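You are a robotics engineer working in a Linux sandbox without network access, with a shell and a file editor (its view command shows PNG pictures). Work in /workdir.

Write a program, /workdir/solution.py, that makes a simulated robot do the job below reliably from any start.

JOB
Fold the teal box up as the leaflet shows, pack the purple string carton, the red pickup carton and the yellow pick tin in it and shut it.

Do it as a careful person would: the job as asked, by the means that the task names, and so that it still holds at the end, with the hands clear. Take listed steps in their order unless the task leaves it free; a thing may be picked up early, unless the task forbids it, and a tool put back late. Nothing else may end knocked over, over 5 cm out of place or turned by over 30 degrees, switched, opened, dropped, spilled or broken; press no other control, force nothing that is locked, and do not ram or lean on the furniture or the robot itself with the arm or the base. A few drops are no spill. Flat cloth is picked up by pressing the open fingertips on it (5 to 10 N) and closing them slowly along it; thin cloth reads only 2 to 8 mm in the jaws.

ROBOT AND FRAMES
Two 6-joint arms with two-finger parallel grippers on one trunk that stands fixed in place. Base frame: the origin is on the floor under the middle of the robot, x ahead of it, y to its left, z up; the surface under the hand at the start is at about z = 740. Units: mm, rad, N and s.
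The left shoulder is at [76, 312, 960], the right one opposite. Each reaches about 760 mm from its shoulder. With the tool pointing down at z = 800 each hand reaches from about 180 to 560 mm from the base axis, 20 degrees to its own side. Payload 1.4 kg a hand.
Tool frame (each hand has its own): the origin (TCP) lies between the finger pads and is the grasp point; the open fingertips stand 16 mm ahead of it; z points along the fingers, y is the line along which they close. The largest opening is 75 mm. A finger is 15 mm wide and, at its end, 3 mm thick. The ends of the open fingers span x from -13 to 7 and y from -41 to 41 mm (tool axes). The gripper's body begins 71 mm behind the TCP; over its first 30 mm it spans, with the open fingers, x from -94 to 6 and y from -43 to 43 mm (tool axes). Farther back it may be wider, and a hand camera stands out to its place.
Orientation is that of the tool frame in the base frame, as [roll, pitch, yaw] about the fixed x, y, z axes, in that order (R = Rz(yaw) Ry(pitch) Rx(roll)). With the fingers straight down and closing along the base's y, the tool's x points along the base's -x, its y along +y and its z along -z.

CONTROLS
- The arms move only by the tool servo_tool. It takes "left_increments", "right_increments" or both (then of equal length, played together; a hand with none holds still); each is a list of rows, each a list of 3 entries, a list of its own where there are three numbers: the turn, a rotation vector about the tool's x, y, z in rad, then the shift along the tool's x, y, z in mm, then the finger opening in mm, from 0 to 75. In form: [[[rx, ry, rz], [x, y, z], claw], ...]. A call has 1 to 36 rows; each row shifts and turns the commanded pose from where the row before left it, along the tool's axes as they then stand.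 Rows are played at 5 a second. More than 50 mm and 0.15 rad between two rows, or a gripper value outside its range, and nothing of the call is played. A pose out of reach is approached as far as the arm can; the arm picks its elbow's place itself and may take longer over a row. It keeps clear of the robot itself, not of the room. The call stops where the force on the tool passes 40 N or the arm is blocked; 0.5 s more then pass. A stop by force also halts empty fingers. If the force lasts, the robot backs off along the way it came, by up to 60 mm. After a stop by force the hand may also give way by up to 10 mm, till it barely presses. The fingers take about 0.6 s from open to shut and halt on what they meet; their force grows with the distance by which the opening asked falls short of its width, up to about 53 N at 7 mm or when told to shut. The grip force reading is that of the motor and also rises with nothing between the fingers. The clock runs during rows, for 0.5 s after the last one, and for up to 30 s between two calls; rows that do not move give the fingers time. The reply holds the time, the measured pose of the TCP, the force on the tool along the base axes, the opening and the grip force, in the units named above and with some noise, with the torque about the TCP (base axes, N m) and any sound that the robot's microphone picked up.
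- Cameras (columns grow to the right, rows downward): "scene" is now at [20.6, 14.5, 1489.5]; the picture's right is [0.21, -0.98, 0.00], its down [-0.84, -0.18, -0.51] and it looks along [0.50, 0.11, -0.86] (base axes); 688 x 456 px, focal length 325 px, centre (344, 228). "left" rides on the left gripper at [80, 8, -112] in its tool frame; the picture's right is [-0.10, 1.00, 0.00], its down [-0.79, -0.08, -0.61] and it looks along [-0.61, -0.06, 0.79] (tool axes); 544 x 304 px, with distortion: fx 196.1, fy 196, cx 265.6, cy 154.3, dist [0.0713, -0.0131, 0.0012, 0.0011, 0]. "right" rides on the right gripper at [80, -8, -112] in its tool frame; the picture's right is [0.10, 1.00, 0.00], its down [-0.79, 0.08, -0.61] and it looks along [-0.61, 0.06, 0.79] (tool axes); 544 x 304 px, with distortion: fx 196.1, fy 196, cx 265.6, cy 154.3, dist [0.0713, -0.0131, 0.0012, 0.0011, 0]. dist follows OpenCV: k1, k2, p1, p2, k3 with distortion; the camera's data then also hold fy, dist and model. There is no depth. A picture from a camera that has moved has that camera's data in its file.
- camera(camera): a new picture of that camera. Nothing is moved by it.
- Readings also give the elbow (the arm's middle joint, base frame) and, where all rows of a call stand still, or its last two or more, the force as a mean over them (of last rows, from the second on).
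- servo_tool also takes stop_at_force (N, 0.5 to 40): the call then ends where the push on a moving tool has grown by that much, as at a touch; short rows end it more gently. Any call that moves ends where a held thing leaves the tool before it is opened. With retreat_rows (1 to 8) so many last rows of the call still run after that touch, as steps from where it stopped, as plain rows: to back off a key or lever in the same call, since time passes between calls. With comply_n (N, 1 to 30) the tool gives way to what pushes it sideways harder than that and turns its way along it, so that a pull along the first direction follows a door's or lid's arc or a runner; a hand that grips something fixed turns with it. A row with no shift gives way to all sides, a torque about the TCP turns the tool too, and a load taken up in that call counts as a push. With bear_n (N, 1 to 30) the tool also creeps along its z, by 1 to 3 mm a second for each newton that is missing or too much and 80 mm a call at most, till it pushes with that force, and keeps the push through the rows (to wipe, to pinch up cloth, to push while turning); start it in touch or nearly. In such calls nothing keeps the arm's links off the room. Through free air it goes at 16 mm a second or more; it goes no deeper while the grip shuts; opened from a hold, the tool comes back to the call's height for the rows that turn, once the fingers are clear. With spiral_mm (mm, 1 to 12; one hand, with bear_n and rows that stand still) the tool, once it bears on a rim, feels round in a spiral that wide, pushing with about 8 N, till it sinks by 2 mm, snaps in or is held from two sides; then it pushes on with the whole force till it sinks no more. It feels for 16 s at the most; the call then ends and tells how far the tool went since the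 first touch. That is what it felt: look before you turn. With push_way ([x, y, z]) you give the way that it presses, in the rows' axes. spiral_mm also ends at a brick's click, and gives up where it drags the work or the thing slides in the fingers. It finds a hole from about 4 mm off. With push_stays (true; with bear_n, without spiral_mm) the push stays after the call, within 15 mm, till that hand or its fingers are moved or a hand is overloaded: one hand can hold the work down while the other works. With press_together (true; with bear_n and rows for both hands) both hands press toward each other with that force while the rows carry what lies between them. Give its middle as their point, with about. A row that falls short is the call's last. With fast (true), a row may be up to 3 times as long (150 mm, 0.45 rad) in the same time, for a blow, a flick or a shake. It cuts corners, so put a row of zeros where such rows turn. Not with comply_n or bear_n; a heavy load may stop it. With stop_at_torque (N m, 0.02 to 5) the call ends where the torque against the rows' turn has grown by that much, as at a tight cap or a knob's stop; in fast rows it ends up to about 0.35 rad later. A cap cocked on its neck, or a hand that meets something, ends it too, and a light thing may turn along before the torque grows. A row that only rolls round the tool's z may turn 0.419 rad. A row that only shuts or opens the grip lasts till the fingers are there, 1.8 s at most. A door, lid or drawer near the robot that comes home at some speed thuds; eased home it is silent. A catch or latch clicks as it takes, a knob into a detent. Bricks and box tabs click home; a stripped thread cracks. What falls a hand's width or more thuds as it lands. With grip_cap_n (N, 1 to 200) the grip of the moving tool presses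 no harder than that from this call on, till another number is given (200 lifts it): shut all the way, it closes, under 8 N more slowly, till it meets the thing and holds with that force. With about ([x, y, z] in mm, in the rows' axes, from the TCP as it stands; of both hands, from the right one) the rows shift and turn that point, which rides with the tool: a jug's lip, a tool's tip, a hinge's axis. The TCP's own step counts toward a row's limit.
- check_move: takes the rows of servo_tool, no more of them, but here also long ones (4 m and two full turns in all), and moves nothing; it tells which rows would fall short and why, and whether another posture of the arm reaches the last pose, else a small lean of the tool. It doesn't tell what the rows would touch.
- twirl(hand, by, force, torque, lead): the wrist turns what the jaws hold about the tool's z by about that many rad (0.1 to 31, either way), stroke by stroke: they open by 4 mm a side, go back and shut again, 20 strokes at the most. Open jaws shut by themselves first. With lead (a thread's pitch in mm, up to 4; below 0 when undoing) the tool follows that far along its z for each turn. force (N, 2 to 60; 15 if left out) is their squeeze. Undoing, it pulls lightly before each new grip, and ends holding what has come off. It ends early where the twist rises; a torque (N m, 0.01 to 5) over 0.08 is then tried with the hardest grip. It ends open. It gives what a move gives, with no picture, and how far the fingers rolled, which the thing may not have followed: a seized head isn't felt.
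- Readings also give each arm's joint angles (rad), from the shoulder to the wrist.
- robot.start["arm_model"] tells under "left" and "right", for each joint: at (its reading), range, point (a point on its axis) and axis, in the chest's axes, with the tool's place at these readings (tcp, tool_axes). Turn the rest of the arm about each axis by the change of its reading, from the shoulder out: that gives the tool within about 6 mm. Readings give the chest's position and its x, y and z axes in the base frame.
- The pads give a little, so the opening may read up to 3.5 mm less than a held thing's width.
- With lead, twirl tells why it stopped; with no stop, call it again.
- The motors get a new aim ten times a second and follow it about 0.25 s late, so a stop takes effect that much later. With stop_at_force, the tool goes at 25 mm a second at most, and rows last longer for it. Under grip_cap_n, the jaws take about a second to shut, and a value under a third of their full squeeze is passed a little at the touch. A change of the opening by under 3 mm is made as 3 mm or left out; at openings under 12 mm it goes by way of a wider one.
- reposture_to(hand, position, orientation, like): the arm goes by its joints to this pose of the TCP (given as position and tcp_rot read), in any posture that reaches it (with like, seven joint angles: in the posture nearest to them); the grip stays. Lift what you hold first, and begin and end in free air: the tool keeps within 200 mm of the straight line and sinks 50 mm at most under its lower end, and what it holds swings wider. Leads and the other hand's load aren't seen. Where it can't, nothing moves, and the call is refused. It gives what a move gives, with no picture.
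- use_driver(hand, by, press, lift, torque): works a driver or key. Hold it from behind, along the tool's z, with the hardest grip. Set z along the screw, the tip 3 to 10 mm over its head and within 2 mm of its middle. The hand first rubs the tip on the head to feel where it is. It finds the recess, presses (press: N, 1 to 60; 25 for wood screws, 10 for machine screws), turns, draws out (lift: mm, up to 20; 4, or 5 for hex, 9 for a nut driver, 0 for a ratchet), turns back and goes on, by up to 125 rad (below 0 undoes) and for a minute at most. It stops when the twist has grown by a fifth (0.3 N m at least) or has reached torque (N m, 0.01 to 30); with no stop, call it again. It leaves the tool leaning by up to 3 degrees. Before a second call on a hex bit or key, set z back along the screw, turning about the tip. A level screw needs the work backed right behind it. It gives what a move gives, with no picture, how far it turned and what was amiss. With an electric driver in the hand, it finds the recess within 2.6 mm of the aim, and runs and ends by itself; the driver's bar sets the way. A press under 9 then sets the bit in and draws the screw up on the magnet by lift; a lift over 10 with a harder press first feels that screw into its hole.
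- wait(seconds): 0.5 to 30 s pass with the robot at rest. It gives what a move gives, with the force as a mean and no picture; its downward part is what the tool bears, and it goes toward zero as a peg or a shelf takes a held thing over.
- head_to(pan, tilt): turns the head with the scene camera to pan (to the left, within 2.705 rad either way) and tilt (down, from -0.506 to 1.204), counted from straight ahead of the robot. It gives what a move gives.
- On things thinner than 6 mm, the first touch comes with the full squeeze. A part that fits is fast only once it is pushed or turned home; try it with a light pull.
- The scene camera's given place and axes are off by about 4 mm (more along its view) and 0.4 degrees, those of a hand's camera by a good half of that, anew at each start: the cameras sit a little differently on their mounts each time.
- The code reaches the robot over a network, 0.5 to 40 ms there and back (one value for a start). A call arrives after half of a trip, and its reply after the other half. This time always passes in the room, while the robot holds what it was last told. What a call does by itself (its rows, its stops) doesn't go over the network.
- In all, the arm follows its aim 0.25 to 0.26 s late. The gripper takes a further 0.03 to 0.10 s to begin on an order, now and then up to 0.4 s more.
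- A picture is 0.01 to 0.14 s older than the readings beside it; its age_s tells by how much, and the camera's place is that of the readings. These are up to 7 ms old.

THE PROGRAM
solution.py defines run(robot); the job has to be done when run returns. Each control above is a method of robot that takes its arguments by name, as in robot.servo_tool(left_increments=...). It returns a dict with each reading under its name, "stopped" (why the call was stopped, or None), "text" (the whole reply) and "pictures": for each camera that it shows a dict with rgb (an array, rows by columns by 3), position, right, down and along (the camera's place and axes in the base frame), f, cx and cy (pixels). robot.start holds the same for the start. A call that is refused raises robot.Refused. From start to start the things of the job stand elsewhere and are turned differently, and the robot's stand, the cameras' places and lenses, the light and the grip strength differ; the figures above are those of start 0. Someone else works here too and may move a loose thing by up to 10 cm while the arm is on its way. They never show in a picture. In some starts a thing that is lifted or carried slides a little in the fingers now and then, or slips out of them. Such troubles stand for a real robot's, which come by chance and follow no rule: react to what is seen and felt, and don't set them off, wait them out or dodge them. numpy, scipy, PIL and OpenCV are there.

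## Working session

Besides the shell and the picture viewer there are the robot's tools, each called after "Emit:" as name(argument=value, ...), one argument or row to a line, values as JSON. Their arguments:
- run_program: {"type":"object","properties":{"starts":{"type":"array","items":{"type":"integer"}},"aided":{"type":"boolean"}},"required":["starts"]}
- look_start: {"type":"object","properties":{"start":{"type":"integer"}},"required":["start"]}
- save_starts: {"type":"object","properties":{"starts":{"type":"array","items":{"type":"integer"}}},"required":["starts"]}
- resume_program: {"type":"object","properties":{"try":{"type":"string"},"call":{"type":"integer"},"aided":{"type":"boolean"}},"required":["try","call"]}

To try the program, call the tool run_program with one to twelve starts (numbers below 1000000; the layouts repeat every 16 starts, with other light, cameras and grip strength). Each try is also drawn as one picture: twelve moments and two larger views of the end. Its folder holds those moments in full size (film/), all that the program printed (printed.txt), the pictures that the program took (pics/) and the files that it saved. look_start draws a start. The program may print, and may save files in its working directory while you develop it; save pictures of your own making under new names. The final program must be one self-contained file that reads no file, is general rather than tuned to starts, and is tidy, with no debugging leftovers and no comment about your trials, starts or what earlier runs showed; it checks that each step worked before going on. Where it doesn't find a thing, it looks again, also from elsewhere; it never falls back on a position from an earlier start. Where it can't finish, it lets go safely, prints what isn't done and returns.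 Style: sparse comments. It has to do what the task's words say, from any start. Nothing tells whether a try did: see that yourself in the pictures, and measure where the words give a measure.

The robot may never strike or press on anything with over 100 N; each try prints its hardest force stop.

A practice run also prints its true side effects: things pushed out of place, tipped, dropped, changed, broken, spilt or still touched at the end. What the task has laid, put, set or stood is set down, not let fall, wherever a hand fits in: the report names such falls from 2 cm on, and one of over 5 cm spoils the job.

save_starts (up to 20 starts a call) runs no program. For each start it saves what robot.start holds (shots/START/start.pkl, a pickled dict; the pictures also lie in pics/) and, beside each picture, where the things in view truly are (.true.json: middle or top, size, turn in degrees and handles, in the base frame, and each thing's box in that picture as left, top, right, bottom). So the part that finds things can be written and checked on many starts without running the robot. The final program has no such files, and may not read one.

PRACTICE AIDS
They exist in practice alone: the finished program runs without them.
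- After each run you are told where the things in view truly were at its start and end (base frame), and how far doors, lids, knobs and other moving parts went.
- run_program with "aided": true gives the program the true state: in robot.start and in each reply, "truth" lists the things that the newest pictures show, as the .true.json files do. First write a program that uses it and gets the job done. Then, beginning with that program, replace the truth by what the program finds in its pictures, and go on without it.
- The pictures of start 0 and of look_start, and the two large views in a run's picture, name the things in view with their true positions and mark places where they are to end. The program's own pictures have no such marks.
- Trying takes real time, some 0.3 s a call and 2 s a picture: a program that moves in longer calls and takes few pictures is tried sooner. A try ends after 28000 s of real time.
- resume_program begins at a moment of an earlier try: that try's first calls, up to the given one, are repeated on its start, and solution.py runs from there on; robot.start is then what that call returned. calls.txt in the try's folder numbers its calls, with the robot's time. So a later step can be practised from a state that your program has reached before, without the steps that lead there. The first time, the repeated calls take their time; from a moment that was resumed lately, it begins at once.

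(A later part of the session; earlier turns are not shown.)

```bash
cd /workdir; ls dev; ls runs | tail -5
```

```text
a_kin.py
cal0.py
cal1.py
e1.py
e10.py
e11.py
e12.py
e13.py
e14.py
e15.py
e16.py
e17.py
e18.py
e19.py
e2.py
e3.py
e4.py
e5.py
e6.py
e7.py
e8.py
e9.py
geo.py
kp.py
lib0.py
off.py
sheet.py
vis0.py
x_base.py
053_start1
054_start1
055_start1
056_start1
057_start1
```

```bash
cd /workdir; cat dev/a_kin.py; cat dev/x_base.py
```

```text
import cv2
import numpy as np
from scipy.ndimage import map_coordinates
from scipy.optimize import least_squares
from scipy.spatial.transform import Rotation

TABLE = 740.0
TIP = 16.0
OPEN = 75.0


def V(*a):
    return np.array(a, float)


def rot(v):
    return cv2.Rodrigues(np.asarray(v, float))[0]


def unrot(R):
    return Rotation.from_matrix(R).as_rotvec()


def Rx(deg):
    return rot([np.radians(deg), 0, 0])


def Ry(deg):
    return rot([0, np.radians(deg), 0])


def Rz(deg):
    return rot([0, 0, np.radians(deg)])


def unit(v):
    return np.asarray(v, float) / (np.linalg.norm(v) + 1e-12)


DOWN = np.diag([-1.0, 1.0, -1.0])


class Unfinished(Exception):
    pass


# ---------------------------------------------------------------- arms

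class Arm:
    """Kinematics of one arm, and a model of how its true pose differs from its readings."""

    LIMITS = np.array([[-2.583, 3.019], [-1.536, 2.059], [0.035, 3.054], [-1.536, 1.536], [0.035, 3.107], [-2.059, 2.059]])
    # joint offsets (deg), shoulder turn (deg) and shift, camera shift and turn (deg), sag of the joints (deg)
    PRIOR = V(0, 0, 0, 0, 0, 0, 0, -1, 0, 0, 0, 0, 0, 0, 0, 0, 0, 0, 0, .5, -.5, 2, 1.7, 0)
    SPREAD = V(1.2, 1.2, 1.2, 1.2, 1.6, 1.6, .5, .5, .5, 5, 5, 5, 1.6, 1.6, 2, .3, .3, .3, .01, .5, .5, .7, .7, .3)

    def __init__(self, name, start):
        self.name = name
        s = self.side = 1 if name == 'left' else -1
        self.points = np.array([[60, 300 * s, 919], [80, 300 * s, 960], [80, 300 * s, 1224], [20, 300 * s, 1469],
                                [20, 300 * s, 1543], [20, 300 * s, 1543]], float)
        self.axes = np.array([[0, 0, -s], [0, 1, 0], [0, 1, 0], [0, 1, 0], [-s, 0, 0], [0, 1, 0]], float)
        self.tcp0 = V(64, 133.7 * s, 1543)
        self.tool0 = np.array([[1, 0, 0], [0, 0, -s], [0, s, 0]], float)
        self.par = self.PRIOR.copy()
        self.update(start)
        self.aim = self.read
        self.grip = self.width
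        c, C = camera_pose(start['pictures'][name])
        p, R = self.read
        self.mount = R.T @ (c - p), R.T @ C

    def update(self, reply):
        n = self.name
        self.read = V(*reply[n + '_position']), Rotation.from_euler('xyz', reply[n + '_tcp_rot']).as_matrix()
        self.width = reply[n + '_width']
        self.force = V(*reply[n + '_contact_force'])

    def forward(self, q):
        R, t, points, axes = np.eye(3), np.zeros(3), [], []
        for point, axis, angle in zip(self.points, self.axes, q):
            points.append(R @ point + t)
            axes.append(R @ axis)
            Q = rot(axis * angle)
            t, R = t + R @ (point - Q @ point), R @ Q
        return R @ self.tcp0 + t, R @ self.tool0, np.array(points), np.array(axes)

    def joints(self, p, R):
        """Joint angles for a pose, and the margin left to the limits (negative: out of reach)."""
        s = self.side
        w = p - 166.3 * R[:, 2] - 44 * R[:, 0] - V(60, 300 * s, 960)
        a = np.arctan2(w[1], w[0])
        M = rot([0, 0, -a]) @ R @ self.tool0.T
        pitch = np.arctan2(-s * M[0, 1], -s * M[2, 1])
        r, z = np.hypot(w[0], w[1]) - 20 - 74 * np.sin(pitch), w[2] - 74 * np.cos(pitch)
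        upper, fore, d = 264, np.hypot(60, 245), np.hypot(r, z)
        e = np.arccos(np.clip((d * d - upper ** 2 - fore ** 2) / (2 * upper * fore), -1, 1))
        q2 = np.arctan2(r, z) - np.arctan2(fore * np.sin(e), upper + fore * np.cos(e))
        q3 = e + np.arctan2(60, 245)
        q = V(-s * a, q2, q3, (pitch - q2 - q3 + np.pi) % (2 * np.pi) - np.pi,
              np.arccos(np.clip(M[1, 1], -1, 1)), np.arctan2(-s * M[1, 0], s * M[1, 2]))
        return q, min((q - self.LIMITS[:, 0]).min(), (self.LIMITS[:, 1] - q).min(), (upper + fore - d) / 100)

    def posture(self, p, R):
        q = self.joints(p, R)[0]
        p0, R0, points, axes = self.forward(q)
        load = np.einsum('ij,ij->i', axes, np.cross(p0 - 60 * R0[:, 2] - points, [0, 0, -1])) / 400
        return q, load, p - p0

    def truly(self, posture, par):
        q, load, rest = posture
        p, R = self.forward(q + np.radians(par[:6] + par[18:] * load))[:2]
        Q, o = rot(np.radians(par[6:9])), self.points[0]
        return o + Q @ (p + rest - o) + par[9:12], Q @ R

    def true_of(self, p, R):
        return self.truly(self.posture(p, R), self.par)

    def read_of(self, p, R):
        a, A = p, R
        for _ in range(3):
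            t, T = self.true_of(a, A)
            a, A = a + p - t, R @ T.T @ A
        return a, A

    def posture_of(self, picture):
        c, C = camera_pose(picture)
        R = C @ self.mount[1].T
        return self.posture(c - R @ self.mount[0], R)

    def eye(self, posture, par):
        p, R = self.truly(posture, par)
        return p + R @ (self.mount[0] + par[12:15]), R @ rot(np.radians(par[15:18])) @ self.mount[1]

    @property
    def pose(self):
        return self.true_of(*self.read)

    @property
    def goal(self):
        return self.true_of(*self.aim)


def camera_pose(picture):
    u, _, vt = np.linalg.svd(np.array([picture['right'], picture['down'], picture['along']], float).T)
    return V(*picture['position']), u @ vt


def project(picture, pose, X):
    Y = (X - pose[0]) @ pose[1]
    z = np.maximum(Y[..., 2], 1e-3)
    x, y = Y[..., 0] / z, Y[..., 1] / z
    if 'dist' in picture:
        k1, k2, p1, p2, k3 = picture['dist']
        r2 = np.minimum(x * x + y * y, 3.5)
        g = 1 + r2 * (k1 + r2 * (k2 + r2 * k3))
        x, y = x * g + 2 * p1 * x * y + p2 * (r2 + 2 * x * x), y * g + p1 * (r2 + 2 * y * y) + 2 * p2 * x * y
    return np.stack([picture['f'] * x + picture['cx'], picture.get('fy', picture['f']) * y + picture['cy']], -1) - 0.5


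# ---------------------------------------------------------------- the box

CARD = 3.2
# panel: parent, a point of its crease on the flat blank, the way it runs from there
CREASES = {
    'far': ('base', (101.5, 0), (1, 0)), 'near': ('base', (-101.5, 0), (-1, 0)),
    'far front ear': ('far', (101.5, 88.2), (0, 1)), 'near front ear': ('near', (-101.5, 88.2), (0, 1)),
    'far back ear': ('far', (101.5, -88.2), (0, -1)), 'near back ear': ('near', (-101.5, -88.2), (0, -1)),
    'front': ('base', (0, 91.5), (0, 1)), 'top': ('front', (0, 144.6), (0, 1)), 'inner': ('top', (0, 151.4), (0, 1)),
    'back': ('base', (0, -91.5), (0, -1)), 'lid': ('back', (0, -144.9), (0, -1)), 'flap': ('lid', (0, -317), (0, -1)),
    'far wing': ('lid', (96.8, -230), (1, 0)), 'near wing': ('lid', (-96.8, -230), (-1, 0))}


class Box:
    """The blank: the pose of its base and the angles of its creases, in degrees."""

    def __init__(self, o, B, angles=None):
        self.o, self.B = o, B
        self.angles = dict(angles or dict.fromkeys(CREASES, 0.0))

    def but(self, angles=(), o=None, B=None):
        return Box(self.o if o is None else o, self.B if B is None else B, {**self.angles, **dict(angles)})

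    def frame(self, panel):
        """Where the flat blank's coordinates of this panel are now."""
        if panel == 'base':
            return self.o, self.B
        parent, point, way = CREASES[panel]
        o, B = self.frame(parent)
        point, Q = V(*point, CARD / 2), rot(V(way[1], -way[0], 0) * np.radians(self.angles[panel]))
        return o + B @ (point - Q @ point), B @ Q

    def point(self, panel, x, y, z=CARD / 2):
        o, B = self.frame(panel)
        return o + B @ V(x, y, z)
import pickle, json, re
np.set_printoptions(suppress=True, precision=1, linewidth=220)
LOG = open('log.txt', 'w')
def log(*a):
    print(*a, file=LOG); LOG.flush()
HALF=[(0,203),(37,203),(39,206),(71,206),(73,203),(96.1,203),(99.2,151),(101.5,145),(104.5,147.8),(143,147.8),(153.1,130),(153.1,91),(155,88),(155,-88),(153.1,-91),(153.1,-130),(143,-147.6),(104.5,-147.6),(98,-150),(113,-156.2),(128,-173),(142,-198),(142,-293),(97,-310.5),(92.6,-317),(80.8,-362),(0,-362)]
def flat_samples(ds=5):
    P=np.array(HALF+[(-x,y) for x,y in HALF[-2:0:-1]],float); X=[];N=[]
    for a,b in zip(P,np.roll(P,-1,0)):
        L=np.linalg.norm(b-a)
        if L<9: continue
        for t in np.linspace(3/L,1-3/L,max(2,int(L/ds))):
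            X.append(a+(b-a)*t); d=(b-a)/L; N.append([-d[1],d[0]])
    return np.array(X),np.array(N)
def fit_flat(pic,o,B,pose,iters=((30,10),(20,6),(10,3),(5,1.5),(3,.7),(3,.5))):
    X,N=flat_samples(); f=pic['rgb'].astype(np.float32); T=(np.minimum(f[...,1],f[...,2]*1.15)-f[...,0])/(f.max(-1)+20); W=(f[...,0]-f[...,2])/(f.max(-1)+20)
    lin=cv2.GaussianBlur(f[...,0]-f[...,1]*.5,(0,0),.5)
    X3=o+np.c_[X,np.full(len(X),3)]@B.T; N3=np.c_[N,0*N[:,0]]@B.T
    c,R=pose
    for rad,sc in iters:
        Xe=X3.copy(); Xe[:,2]-=3*(((c-X3)*N3).sum(1)>0)
        u=project(pic,(c,R),Xe); D3=np.cross(N3,[0,0,1]); d=project(pic,(c,R),Xe+D3)-u; n=np.c_[-d[:,1],d[:,0]]; n/=np.linalg.norm(n,axis=1)[:,None]+1e-9
        n*=np.sign(((project(pic,(c,R),Xe+N3)-u)*n).sum(1))[:,None]
        s=np.arange(-rad-3,rad+3.1,.5); pts=u[:,None]+s[None,:,None]*n[:,None]
        g=lambda im: map_coordinates(im,[pts[...,1],pts[...,0]],order=1,cval=np.nan)
        t=g(T); w=g(W); l=g(lin)
        ok=(t[:,:-12]>.2)&(w[:,12:]>.15); gr=np.nan_to_num(l[:,7:-5]-l[:,5:-7])*ok
        k=(gr*np.exp(-(s[6:-6]/rad)**2/2)).argmax(1); k=np.clip(k,1,gr.shape[1]-2); r=np.arange(len(k))
        good=(gr[r,k]>8)&(((Xe-c)@R)[:,2]>30)
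        a_,b_,c_=gr[r,k-1],gr[r,k],gr[r,k+1]; off=s[6:-6][k]+.5*np.clip(.5*(a_-c_)/(a_-2*b_+c_-1e-6),-1,1)
        m=u+off[:,None]*n
        if good.sum()<25: return None
        res=lambda x: ((project(pic,(c+x[:3],rot(x[3:]/200)@R),Xe[good])-m[good])*n[good]).sum(1)
        sol=least_squares(lambda x: np.r_[res(x),x*.02],np.zeros(6),loss='cauchy',f_scale=sc); x=sol.x
        e=res(x); c,R=c+x[:3],rot(x[3:]/200)@R
    cov=np.linalg.inv(sol.jac.T@sol.jac)*.25
    return (c,R),np.linalg.cholesky(np.linalg.inv(cov+np.eye(6)*.09)).T,good.sum(),np.median(abs(e))

class Bot:
    def __init__(s, robot, resume=None):
        s.r = robot; s.last = robot.start; s.shots = []
        s.states = {}
        if resume:
            S = pickle.load(open('/workdir/runs/%s/states.pkl' % resume, 'rb')); k = min(S, key=lambda c: abs(c - robot.start['clock']))
            s.L, s.R = Arm.__new__(Arm), Arm.__new__(Arm)
            s.L.__dict__, s.R.__dict__, s.truth = pickle.loads(S[k]); s.fresh = set()
            return
        s.L, s.R = Arm('left', robot.start), Arm('right', robot.start)
        s.truth = {}; s.see(robot.start)
    def see(s, r):
        s.fresh = set()
        for t in r.get('truth', []): s.truth[t['name']] = t; s.fresh.add(t['name'])
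    def frame(s):
        t = s.truth['teal box']; return V(t['centre'][0], t['centre'][1], 740), Rz(t['yaw'] - 180)
    def state(s):
        b = s.truth['teal box']
        return ' '.join('%s=%.1f%s' % (''.join(w[0] for w in k[9:].split()), t['now'], '' if k in s.fresh else '?') for k, t in sorted(s.truth.items()) if 'now' in t and abs(t['now']) > 0.6) + ' box %s %s tilt %s' % (b['centre'], b['yaw'], b['tilt'])
    def shot(s, cam, tag=''):
        r = s.r.camera(camera=cam); s.see(r)
        s.shots.append(dict(cam=cam, tag=tag, pic=r['pictures'][cam], truth=r.get('truth'), arms={a.name: (a.pose, a.width) for a in (s.L, s.R)}))
        log('   [%d %s %s]' % (len(s.shots) - 1, cam, tag), s.state())
        return r['pictures'][cam]
    def save(s):
        pickle.dump(s.shots, open('shots.pkl', 'wb'))
        pickle.dump(s.states, open('states.pkl', 'wb'))
    def take(s, r):
        s.last = r
        for a in (s.L, s.R): a.update(r)
    def go(s, *moves, step=30, turn=0.12, rest=0, quiet=False, **kw):
        """moves: (arm, p, R, grip) or (arm, [(p, R, grip), ...])"""
        paths = {m[0]: (m[1] if len(m) == 2 else [m[1:]]) for m in moves}
        K = max(len(p) for p in paths.values()); rows = {a: [] for a in paths}; cur = {a: (*a.goal, a.grip) for a in paths}
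        for k in range(K):
            tg = {a: p[min(k, len(p) - 1)] for a, p in paths.items()}
            n = max(max(1, np.ceil(np.linalg.norm(tg[a][0] - cur[a][0]) / step - .01), np.ceil(np.linalg.norm(unrot(cur[a][1].T @ tg[a][1])) / turn - .01)) for a in paths)
            for a in paths:
                (p0, R0, g0), (p1, R1, g1) = cur[a], tg[a]; w = unrot(R0.T @ R1)
                for t in np.arange(1, n + 1) / n:
                    p, R = a.read_of(p0 + (p1 - p0) * t, R0 @ rot(w * t))
                    m = a.joints(p, R)[1]
                    if m < 0: log('!! unreachable', a.name, p, m, a.joints(p, R)[0]); raise Unfinished
                    rows[a].append((p, R, float(g0 + (g1 - g0) * t)))
                cur[a] = tg[a]
        for a in paths: rows[a] += rows[a][-1:] * rest
        extra = []
        for _ in range(12):
            before = {a: (*a.aim, a.grip) for a in (s.L, s.R)}; inc = {}
            for a, P in rows.items():
                Z = [before[a]] + P[:36]
                inc[a.name + '_increments'] = [[unrot(Q.T @ R).tolist(), (Q.T @ (p - q)).tolist(), g] for (q, Q, _), (p, R, g) in zip(Z, Z[1:])]
                a.aim, a.grip = Z[-1][:2], Z[-1][2]
            s.take(s.r.servo_tool(**inc, **kw)); why = s.last['stopped'] or ''
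            extra += [l for l in s.last['text'].split('\n') if not l.startswith(('left_', 'right_', 'chest', 'head', 'clock', 'left joints', 'right joints', 'stops so far'))]
            if why or 'hand out of reach' in s.last['text']:
                for a in (s.L, s.R): a.aim = a.read
                if 'left the tool' not in why: break
                k = int(re.search(r'row (\d+)', s.last['text']).group(1)) - 1; N = len(next(iter(rows.values())))
                rows = {a: rows[a][k:] if a in rows else [before[a]] * (N - k) for a in (s.L, s.R)}
                n = int(max(np.ceil(max(np.linalg.norm(P[0][0] - a.aim[0]) / 45, np.linalg.norm(unrot(a.aim[1].T @ P[0][1])) / .14)) for a, P in rows.items()))
                for a, P in rows.items():
                    w = unrot(a.aim[1].T @ P[0][1]); rows[a] = [(a.aim[0] + (P[0][0] - a.aim[0]) * t, a.aim[1] @ rot(w * t), P[0][2]) for t in np.arange(1, n) / n] + P
                continue
            rows = {a: P[36:] for a, P in rows.items()}
            if not next(iter(rows.values())): break
        o, B = s.frame()
        for a in paths:
            p, R = a.pose
            if not quiet or extra: log('%.0f' % s.last['clock'], a.name, 'tip', B.T @ (p + TIP * R[:, 2] - o), 'err', B.T @ (a.read[0] - a.aim[0]), 'rot', np.degrees(B.T @ unrot(a.read[1] @ a.aim[1].T)), 'F', B.T @ a.force, 'w', a.width, str([e[:70] if "left the tool" in e else e[:200] for e in extra] or ''))
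        if 'hand out of reach' in s.last['text']: raise Unfinished
        s.states[s.last['clock']] = pickle.dumps((s.L.__dict__, s.R.__dict__, s.truth))
        return s.last
    def ok(s, a, path):
        rows = []; q, Q = a.aim
        for p, R, g in path:
            p, R = a.read_of(p, R)
            if a.joints(p, R)[1] < .02: return False
            rows.append([unrot(Q.T @ R).tolist(), (Q.T @ (p - q)).tolist(), float(g)]); q, Q = p, R
        t = s.r.check_move(**{a.name + '_increments': rows})['text']
        if 'fall short' in t: log('   check:', [l for l in t.split('\n') if 'short' in l or 'ow ' in l][:3])
        return 'fall short' not in t
    def calibrate(s, n=7):
        o, B = s.frame(); rng = np.random.default_rng(3)
        for a in (s.R, s.L):
            D = []
            while len(D) < n:
                p = o + B @ V(rng.uniform(-80, 100), rng.uniform(-200, 120), rng.uniform(90, 170))
                az = np.degrees(np.arctan2(p[1] - 300 * a.side, p[0] - 60))
                R = Rz(az) @ Ry(rng.uniform(-35, 15)) @ Rx(rng.uniform(-25, 25)) @ Rz(rng.uniform(-100, 100)) @ DOWN
                p0, R0 = a.goal; w = unrot(R0.T @ R)
                if min(a.joints(p0 + (p - p0) * t, R0 @ rot(w * t))[1] for t in np.linspace(.1, 1, 10)) < .12: continue
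                X = o + np.c_[flat_samples()[0], np.zeros(len(flat_samples()[0]))] @ B.T
                u = project(s.r.start['pictures'][a.name], (p + R @ a.mount[0], R @ a.mount[1]), X)
                if ((u[:, 0] > 0) & (u[:, 0] < 544) & (u[:, 1] > 0) & (u[:, 1] < 170)).sum() < 130: continue
                s.go((a, p, R, 0), rest=3, quiet=True, step=45)
                pic = s.shot(a.name); po = a.posture_of(pic)
                F = fit_flat(pic, o, B, a.eye(po, a.par))
                if F is None: continue
                D.append((po, F))
                def res(x):
                    par = a.PRIOR + x * a.SPREAD; r = []
                    for po, ((c, C), L, _, _) in D:
                        e, E = a.eye(po, par); r.append(L @ np.r_[e - c, 200 * unrot(E @ C.T)])
                    return np.r_[np.concatenate(r), x]
                sol = least_squares(res, (a.par - a.PRIOR) / a.SPREAD); a.par = a.PRIOR + sol.x * a.SPREAD
            log(a.name, 'cal rms', np.sqrt(np.mean(sol.fun[:-24] ** 2)), [int(d[1][2]) for d in D], a.par)
            p, R = a.goal
            s.go((a, [(p + V(0, 0, 60), R, 0), (V(280, 400 * a.side, 950), DOWN, 0)]), quiet=True, step=45)
        log('PAR', json.dumps({a.name: a.par.round(3).tolist() for a in (s.L, s.R)}))

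def run(robot):
    b = Bot(robot, RESUME)
    try: main(b, robot)
    except Unfinished as e: log('UNFINISHED', e)
    finally: b.save()

def at(x, y, z, Q, w=0, f=0):
    o, B = FR; Q = B @ Q; return (o + B @ V(x, y, z) - Q @ V(0, f * w / 2, TIP), Q, w)
def setframe(b):
    global FR
    FR = b.frame()
def prep(b, robot):
    o, B = b.frame()
    b.go((b.R, V(280, -400, 950), DOWN, 0), (b.L, V(280, 400, 950), DOWN, 0), quiet=True)
    b.take(robot.head_to(pan=np.arctan2(o[1], o[0]), tilt=1.05))
    b.calibrate(8); setframe(b)
def nudge(b, a, pose, n=2, mask=V(1, 1, 1), **kw):
    """reach a true pose, correcting for the joints' friction"""
    b.go((a, *pose), rest=1, quiet=True, **kw)
    for _ in range(n):
        p, R = a.pose; g, G = a.goal; e = (pose[0] + TIP * pose[1][:, 2] - p - TIP * R[:, 2]) * mask
        if np.linalg.norm(e) < .7: break
        b.go((a, g + e, G, pose[2]), rest=1, quiet=True)
def tipof(a, f):
    o, B = FR; p, R = a.pose; return B.T @ (p + R @ V(0, f * a.width / 2, TIP) - o)
def shift(b, a, d, g=None, **kw):
    p, R = a.goal; return b.go((a, p + FR[1] @ d, R, a.grip if g is None else g), **kw)
def land(b, a, f, step=1.5, n=12):
    z = [tipof(a, f)[2]]
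    for k in range(n):
        shift(b, a, V(0, 0, -step), rest=1, quiet=True); z.append(tipof(a, f)[2])
        log('    land', tipof(a, f), 'cmd err', FR[1].T @ (a.read[0] - a.aim[0]), 'F', FR[1].T @ a.force)
        if z[-1] < 2.5 and z[-2] - z[-1] < .4: break
def tool(z, y):
    z = unit(z); y = unit(np.asarray(y, float) - z * np.dot(y, z)); return np.c_[np.cross(y, z), y, z]
def direction(az, el):
    return V(np.cos(np.radians(az)) * np.cos(np.radians(el)), np.sin(np.radians(az)) * np.cos(np.radians(el)), -np.sin(np.radians(el)))
def body_gap(a, p, Q, g=75):
    P = a.forward(a.joints(p, Q)[0])[2]
    Y = np.vstack([P[3], P[4], p + np.array([[-44, 0, -125], [80, 8 * a.side, -112], [-44, 25, -80], [-44, -25, -80], [-20, g / 2 + 8, -40], [-20, -g / 2 - 8, -40], [0, g / 2, 5], [0, -g / 2, 5]]) @ Q.T])
    Y[:, 1] = abs(Y[:, 1]); d = np.maximum(V(-100, -1, 758) - Y, Y - V(166, 437, 867))
    d1 = np.linalg.norm(np.maximum(d, 0), axis=1) + np.minimum(d.max(1), 0)
    d2 = np.hypot(np.hypot(Y[:, 0] - 60, Y[:, 1] - 300), np.maximum(0, Y[:, 2] - 978)) - 60
    return (np.minimum(d1, d2) - V(23, 37, 16, 26, 26, 26, -5, -5, 0, 0)).min()
def margin(a, p, Q, g=75):
    return min(a.joints(p, Q)[1], body_gap(a, p, Q, g) / 100)
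NAMES = {'far': 'left side', 'near': 'right side', 'far front ear': 'left front ear', 'near front ear': 'right front ear', 'far back ear': 'left back ear', 'near back ear': 'right back ear', 'front': 'front wall', 'top': 'wall top', 'inner': 'inner wall', 'back': 'back wall', 'lid': 'lid', 'flap': 'lid flap', 'far wing': 'left lid wing', 'near wing': 'right lid wing'}
MID = {'base': (0, 0), 'far': (128.2, 0), 'near': (-128.2, 0), 'far front ear': (128.8, 118), 'near front ear': (-128.8, 118), 'far back ear': (128.8, -118), 'near back ear': (-128.8, -118), 'front': (0, 118), 'top': (0, 148), 'inner': (0, 177.5), 'back': (0, -118.2), 'lid': (0, -231), 'flap': (0, -339.5), 'far wing': (119.3, -234), 'near wing': (-119.3, -234)}
def true_box(truth, fresh=None):
    ang = {k: truth.get('teal box ' + n, {}).get('now', 0.) for k, n in NAMES.items()}
    m = Box(V(0, 0, 0), np.eye(3), ang); A = []; P = []
    for k in MID:
        n = 'teal box' if k == 'base' else 'teal box ' + NAMES[k]; c = k; ok = n in truth and (fresh is None or n in fresh)
        while c != 'base':
            ok &= fresh is None or 'teal box ' + NAMES[c] in fresh; c = CREASES[c][0]
        if ok and 'wing' not in k: A.append(m.point(k, *MID[k])); P.append(truth[n]['centre'])
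    A, P = np.array(A).reshape(-1, 3), np.array(P).reshape(-1, 3); t = truth['teal box']
    if len(A) >= 4 and t['tilt'] > 0:
        B = Rotation.align_vectors(P - P.mean(0), A - A.mean(0))[0].as_matrix(); return Box(P.mean(0) - B @ A.mean(0), B, ang)
    return Box(V(*t['centre'][:2], TABLE), Rz(t['yaw'] - 180), ang)
def tip(p, Q, w=0, f=0):
    return p - Q @ V(0, f * w / 2, TIP), Q, w
def grip(box, panel, r, h=0, lean=0, w=0, camera=None, f=0, off=0):
    """tool pose with the tips r from the crease, h along it, in the panel's plane, pointing at the crease"""
    _, pt, way = CREASES[panel]; o, B = box.frame(panel); u = V(*way, 0); al = np.abs(V(way[1], way[0], 0))
    Q = tool(B @ (-u * np.cos(np.radians(lean)) + al * np.sin(np.radians(lean))), B[:, 2])
    if Q[:, 0] @ camera < 0: Q = Q @ Rz(180)
    f = f * np.sign(Q[:, 1] @ B[:, 2])
    return tip(o + B @ (V(*pt, CARD / 2 + off) + u * r + al * h), Q, w, f)
def worst(a, path):
    return min(margin(a, *p) for p in path)
def carried(a, box):
    p, Q = a.goal; rel = box.B.T @ (p - box.o), box.B.T @ Q
    return lambda m, lift=0: (m.o + m.B @ rel[0] + V(0, 0, lift), m.B @ rel[1], 0)
def where(a, box, panel):
    o, B = box.frame(panel); p, Q = a.pose; return B.T @ (p + TIP * Q[:, 2] - o), np.degrees(np.arcsin(B[:, 2] @ Q[:, 2]))
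def now(b, cam='scene', tag=''):
    b.shot(cam, tag); return true_box(b.truth, b.fresh)
def dense(path, n=3):
    return [path[0]] + [(a[0] + (c[0] - a[0]) * t, a[1] @ rot(unrot(a[1].T @ c[1]) * t), c[2]) for a, c in zip(path, path[1:]) for t in np.arange(1, n + 1) / n]
def pinch(box, panel, angle, r, h, lean, cam, length=53.5, inside=22):
    """approach and closing paths that take a panel and leave it at this angle"""
    m = np.radians(angle - box.angles[panel]); bent = box.but({panel: angle})
    under = max(length * np.sin(m), 0) + 12; wide = min(OPEN, under + inside)
    def pose(back, t):
        p, Q, w = grip(bent, panel, r, h, lean, wide * t, cam, off=(wide / 2 - under) * t); return p - back * Q[:, 2], Q, w
    return [pose(60, 1), pose(0, 1)], [pose(0, t) for t in (.8, .6, .4, .2, 0)]
def ear_path(box, side, end, lean, top=162, rho=36, d=18):
    out = 50 * np.cos(np.radians(box.angles[side]))
    o, B = box.but({side: 90}).frame(side); sx = 1 if side == 'far' else -1
    U, W, N = B @ V(sx, 0, 0), B @ V(0, end, 0), B[:, 2]; hinge = o + B @ V(sx * 153.1, end * 88.2, CARD / 2)
    z = -U * np.cos(np.radians(lean)) + W * np.sin(np.radians(lean)); Q = tool(z, N)
    if Q[:, 0] @ W > 0: Q = Q @ Rz(180)
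    f = np.sign(Q[:, 1] @ N)
    def pose(e, up=0, more=0, out=0):
        c, s = np.cos(np.radians(e)), np.sin(np.radians(e))
        v, n = rho * c + 1.6 * s + 7 + d * np.tan(np.radians(lean)), rho * s - 1.6 * c - 6.5 * np.clip((100 - e) / 20, 0, 1)
        w = max(n + 1.6 + np.clip((110 - e) / 3, 0, 14), 14) + more
        return tip(hinge + W * v + N * (n + more * .7 - out) + U * (up - d), Q, w, f)
    return [pose(0, 50, 0, out + 12), pose(0, 0, 0, out + 12)], [pose(e) for e in np.linspace(0, top, 14)], [pose(top, 0, 20), pose(top, 45, 45)]
def ear_turn(box, side, end, upright=85, top=160, rho=35, depth=16, start=12, lean=0, flip=1):
    name = side + (' front ear' if end > 0 else ' back ear'); sx = 1 if side == 'far' else -1
    def pose(e, w=0, up=0, a=upright):
        o, B = box.but({side: a, name: e}).frame(name); Q = tool(B @ V(-sx, end * np.tan(np.radians(lean)), 0), B[:, 2])
        if Q[:, 0] @ B[:, 1] * end * sx * flip < 0: Q = Q @ Rz(180)
        return tip(o + B @ V(sx * (153.1 - depth + up), end * (88.2 + rho), CARD / 2), Q, w)
    e = max(box.angles[name], start); d = pose(box.angles[name])[0] - pose(e)[0]
    return [(p + d, Q, w) for p, Q, w in (pose(e, 55, 40), pose(e, 55))] + [pose(e)], [pose(a) for a in np.linspace(e, top, 12)], [pose(top - 25), pose(top - 50), pose(90, 0), pose(90, 40), pose(90, 40, 35)]
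def spot(pose, w, f):
    return pose[0] + pose[1] @ V(0, f * w / 2, TIP)
def follow(b, a, chunks, f=0, gain=.8, most=35, off=None, **kw):
    """chunks of (pose, lead); after each the finger's lag is added to the lead"""
    off = V(0, 0, 0) if off is None else off
    for C in chunks:
        old, off = off, off + 0
        b.go((a, [(p + d + off, Q, w) for (p, Q, w), d in C]), rest=1, quiet=True, **kw)
        (p, Q, w), d = C[-1]; e = spot((p, Q), w, f) - spot(a.pose, a.width, f); off = off + gain * e
        off *= min(1, most / (np.linalg.norm(off) + 1e-9))
        log('   follow %.0f' % b.last['clock'], 'at', FR[1].T @ (spot(a.pose, a.width, f) - FR[0]), 'e', FR[1].T @ e, 'off', FR[1].T @ off, 'F', FR[1].T @ a.force, 'w', a.width)
    return off
STIFF = V(80, 80, 80, 22, 12, 12)
def pushing(a, pose, force, f=0):
    """the aim at which the arm, pushing with this force, comes to rest at the pose"""
    p, Q, w = pose; q = a.joints(p, Q)[0]; p0, Q0, P, A = a.forward(q)
    p1, Q1 = a.forward(q + np.cross(A, spot((p, Q), w, f) - P) @ force / 1000 / STIFF)[:2]
    return p + p1 - p0, Q1 @ Q0.T @ Q, w
def elev(a):
    z = FR[1].T @ a.pose[1][:, 2]; return np.degrees(np.arctan2(-z[2], -z[1]))
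```

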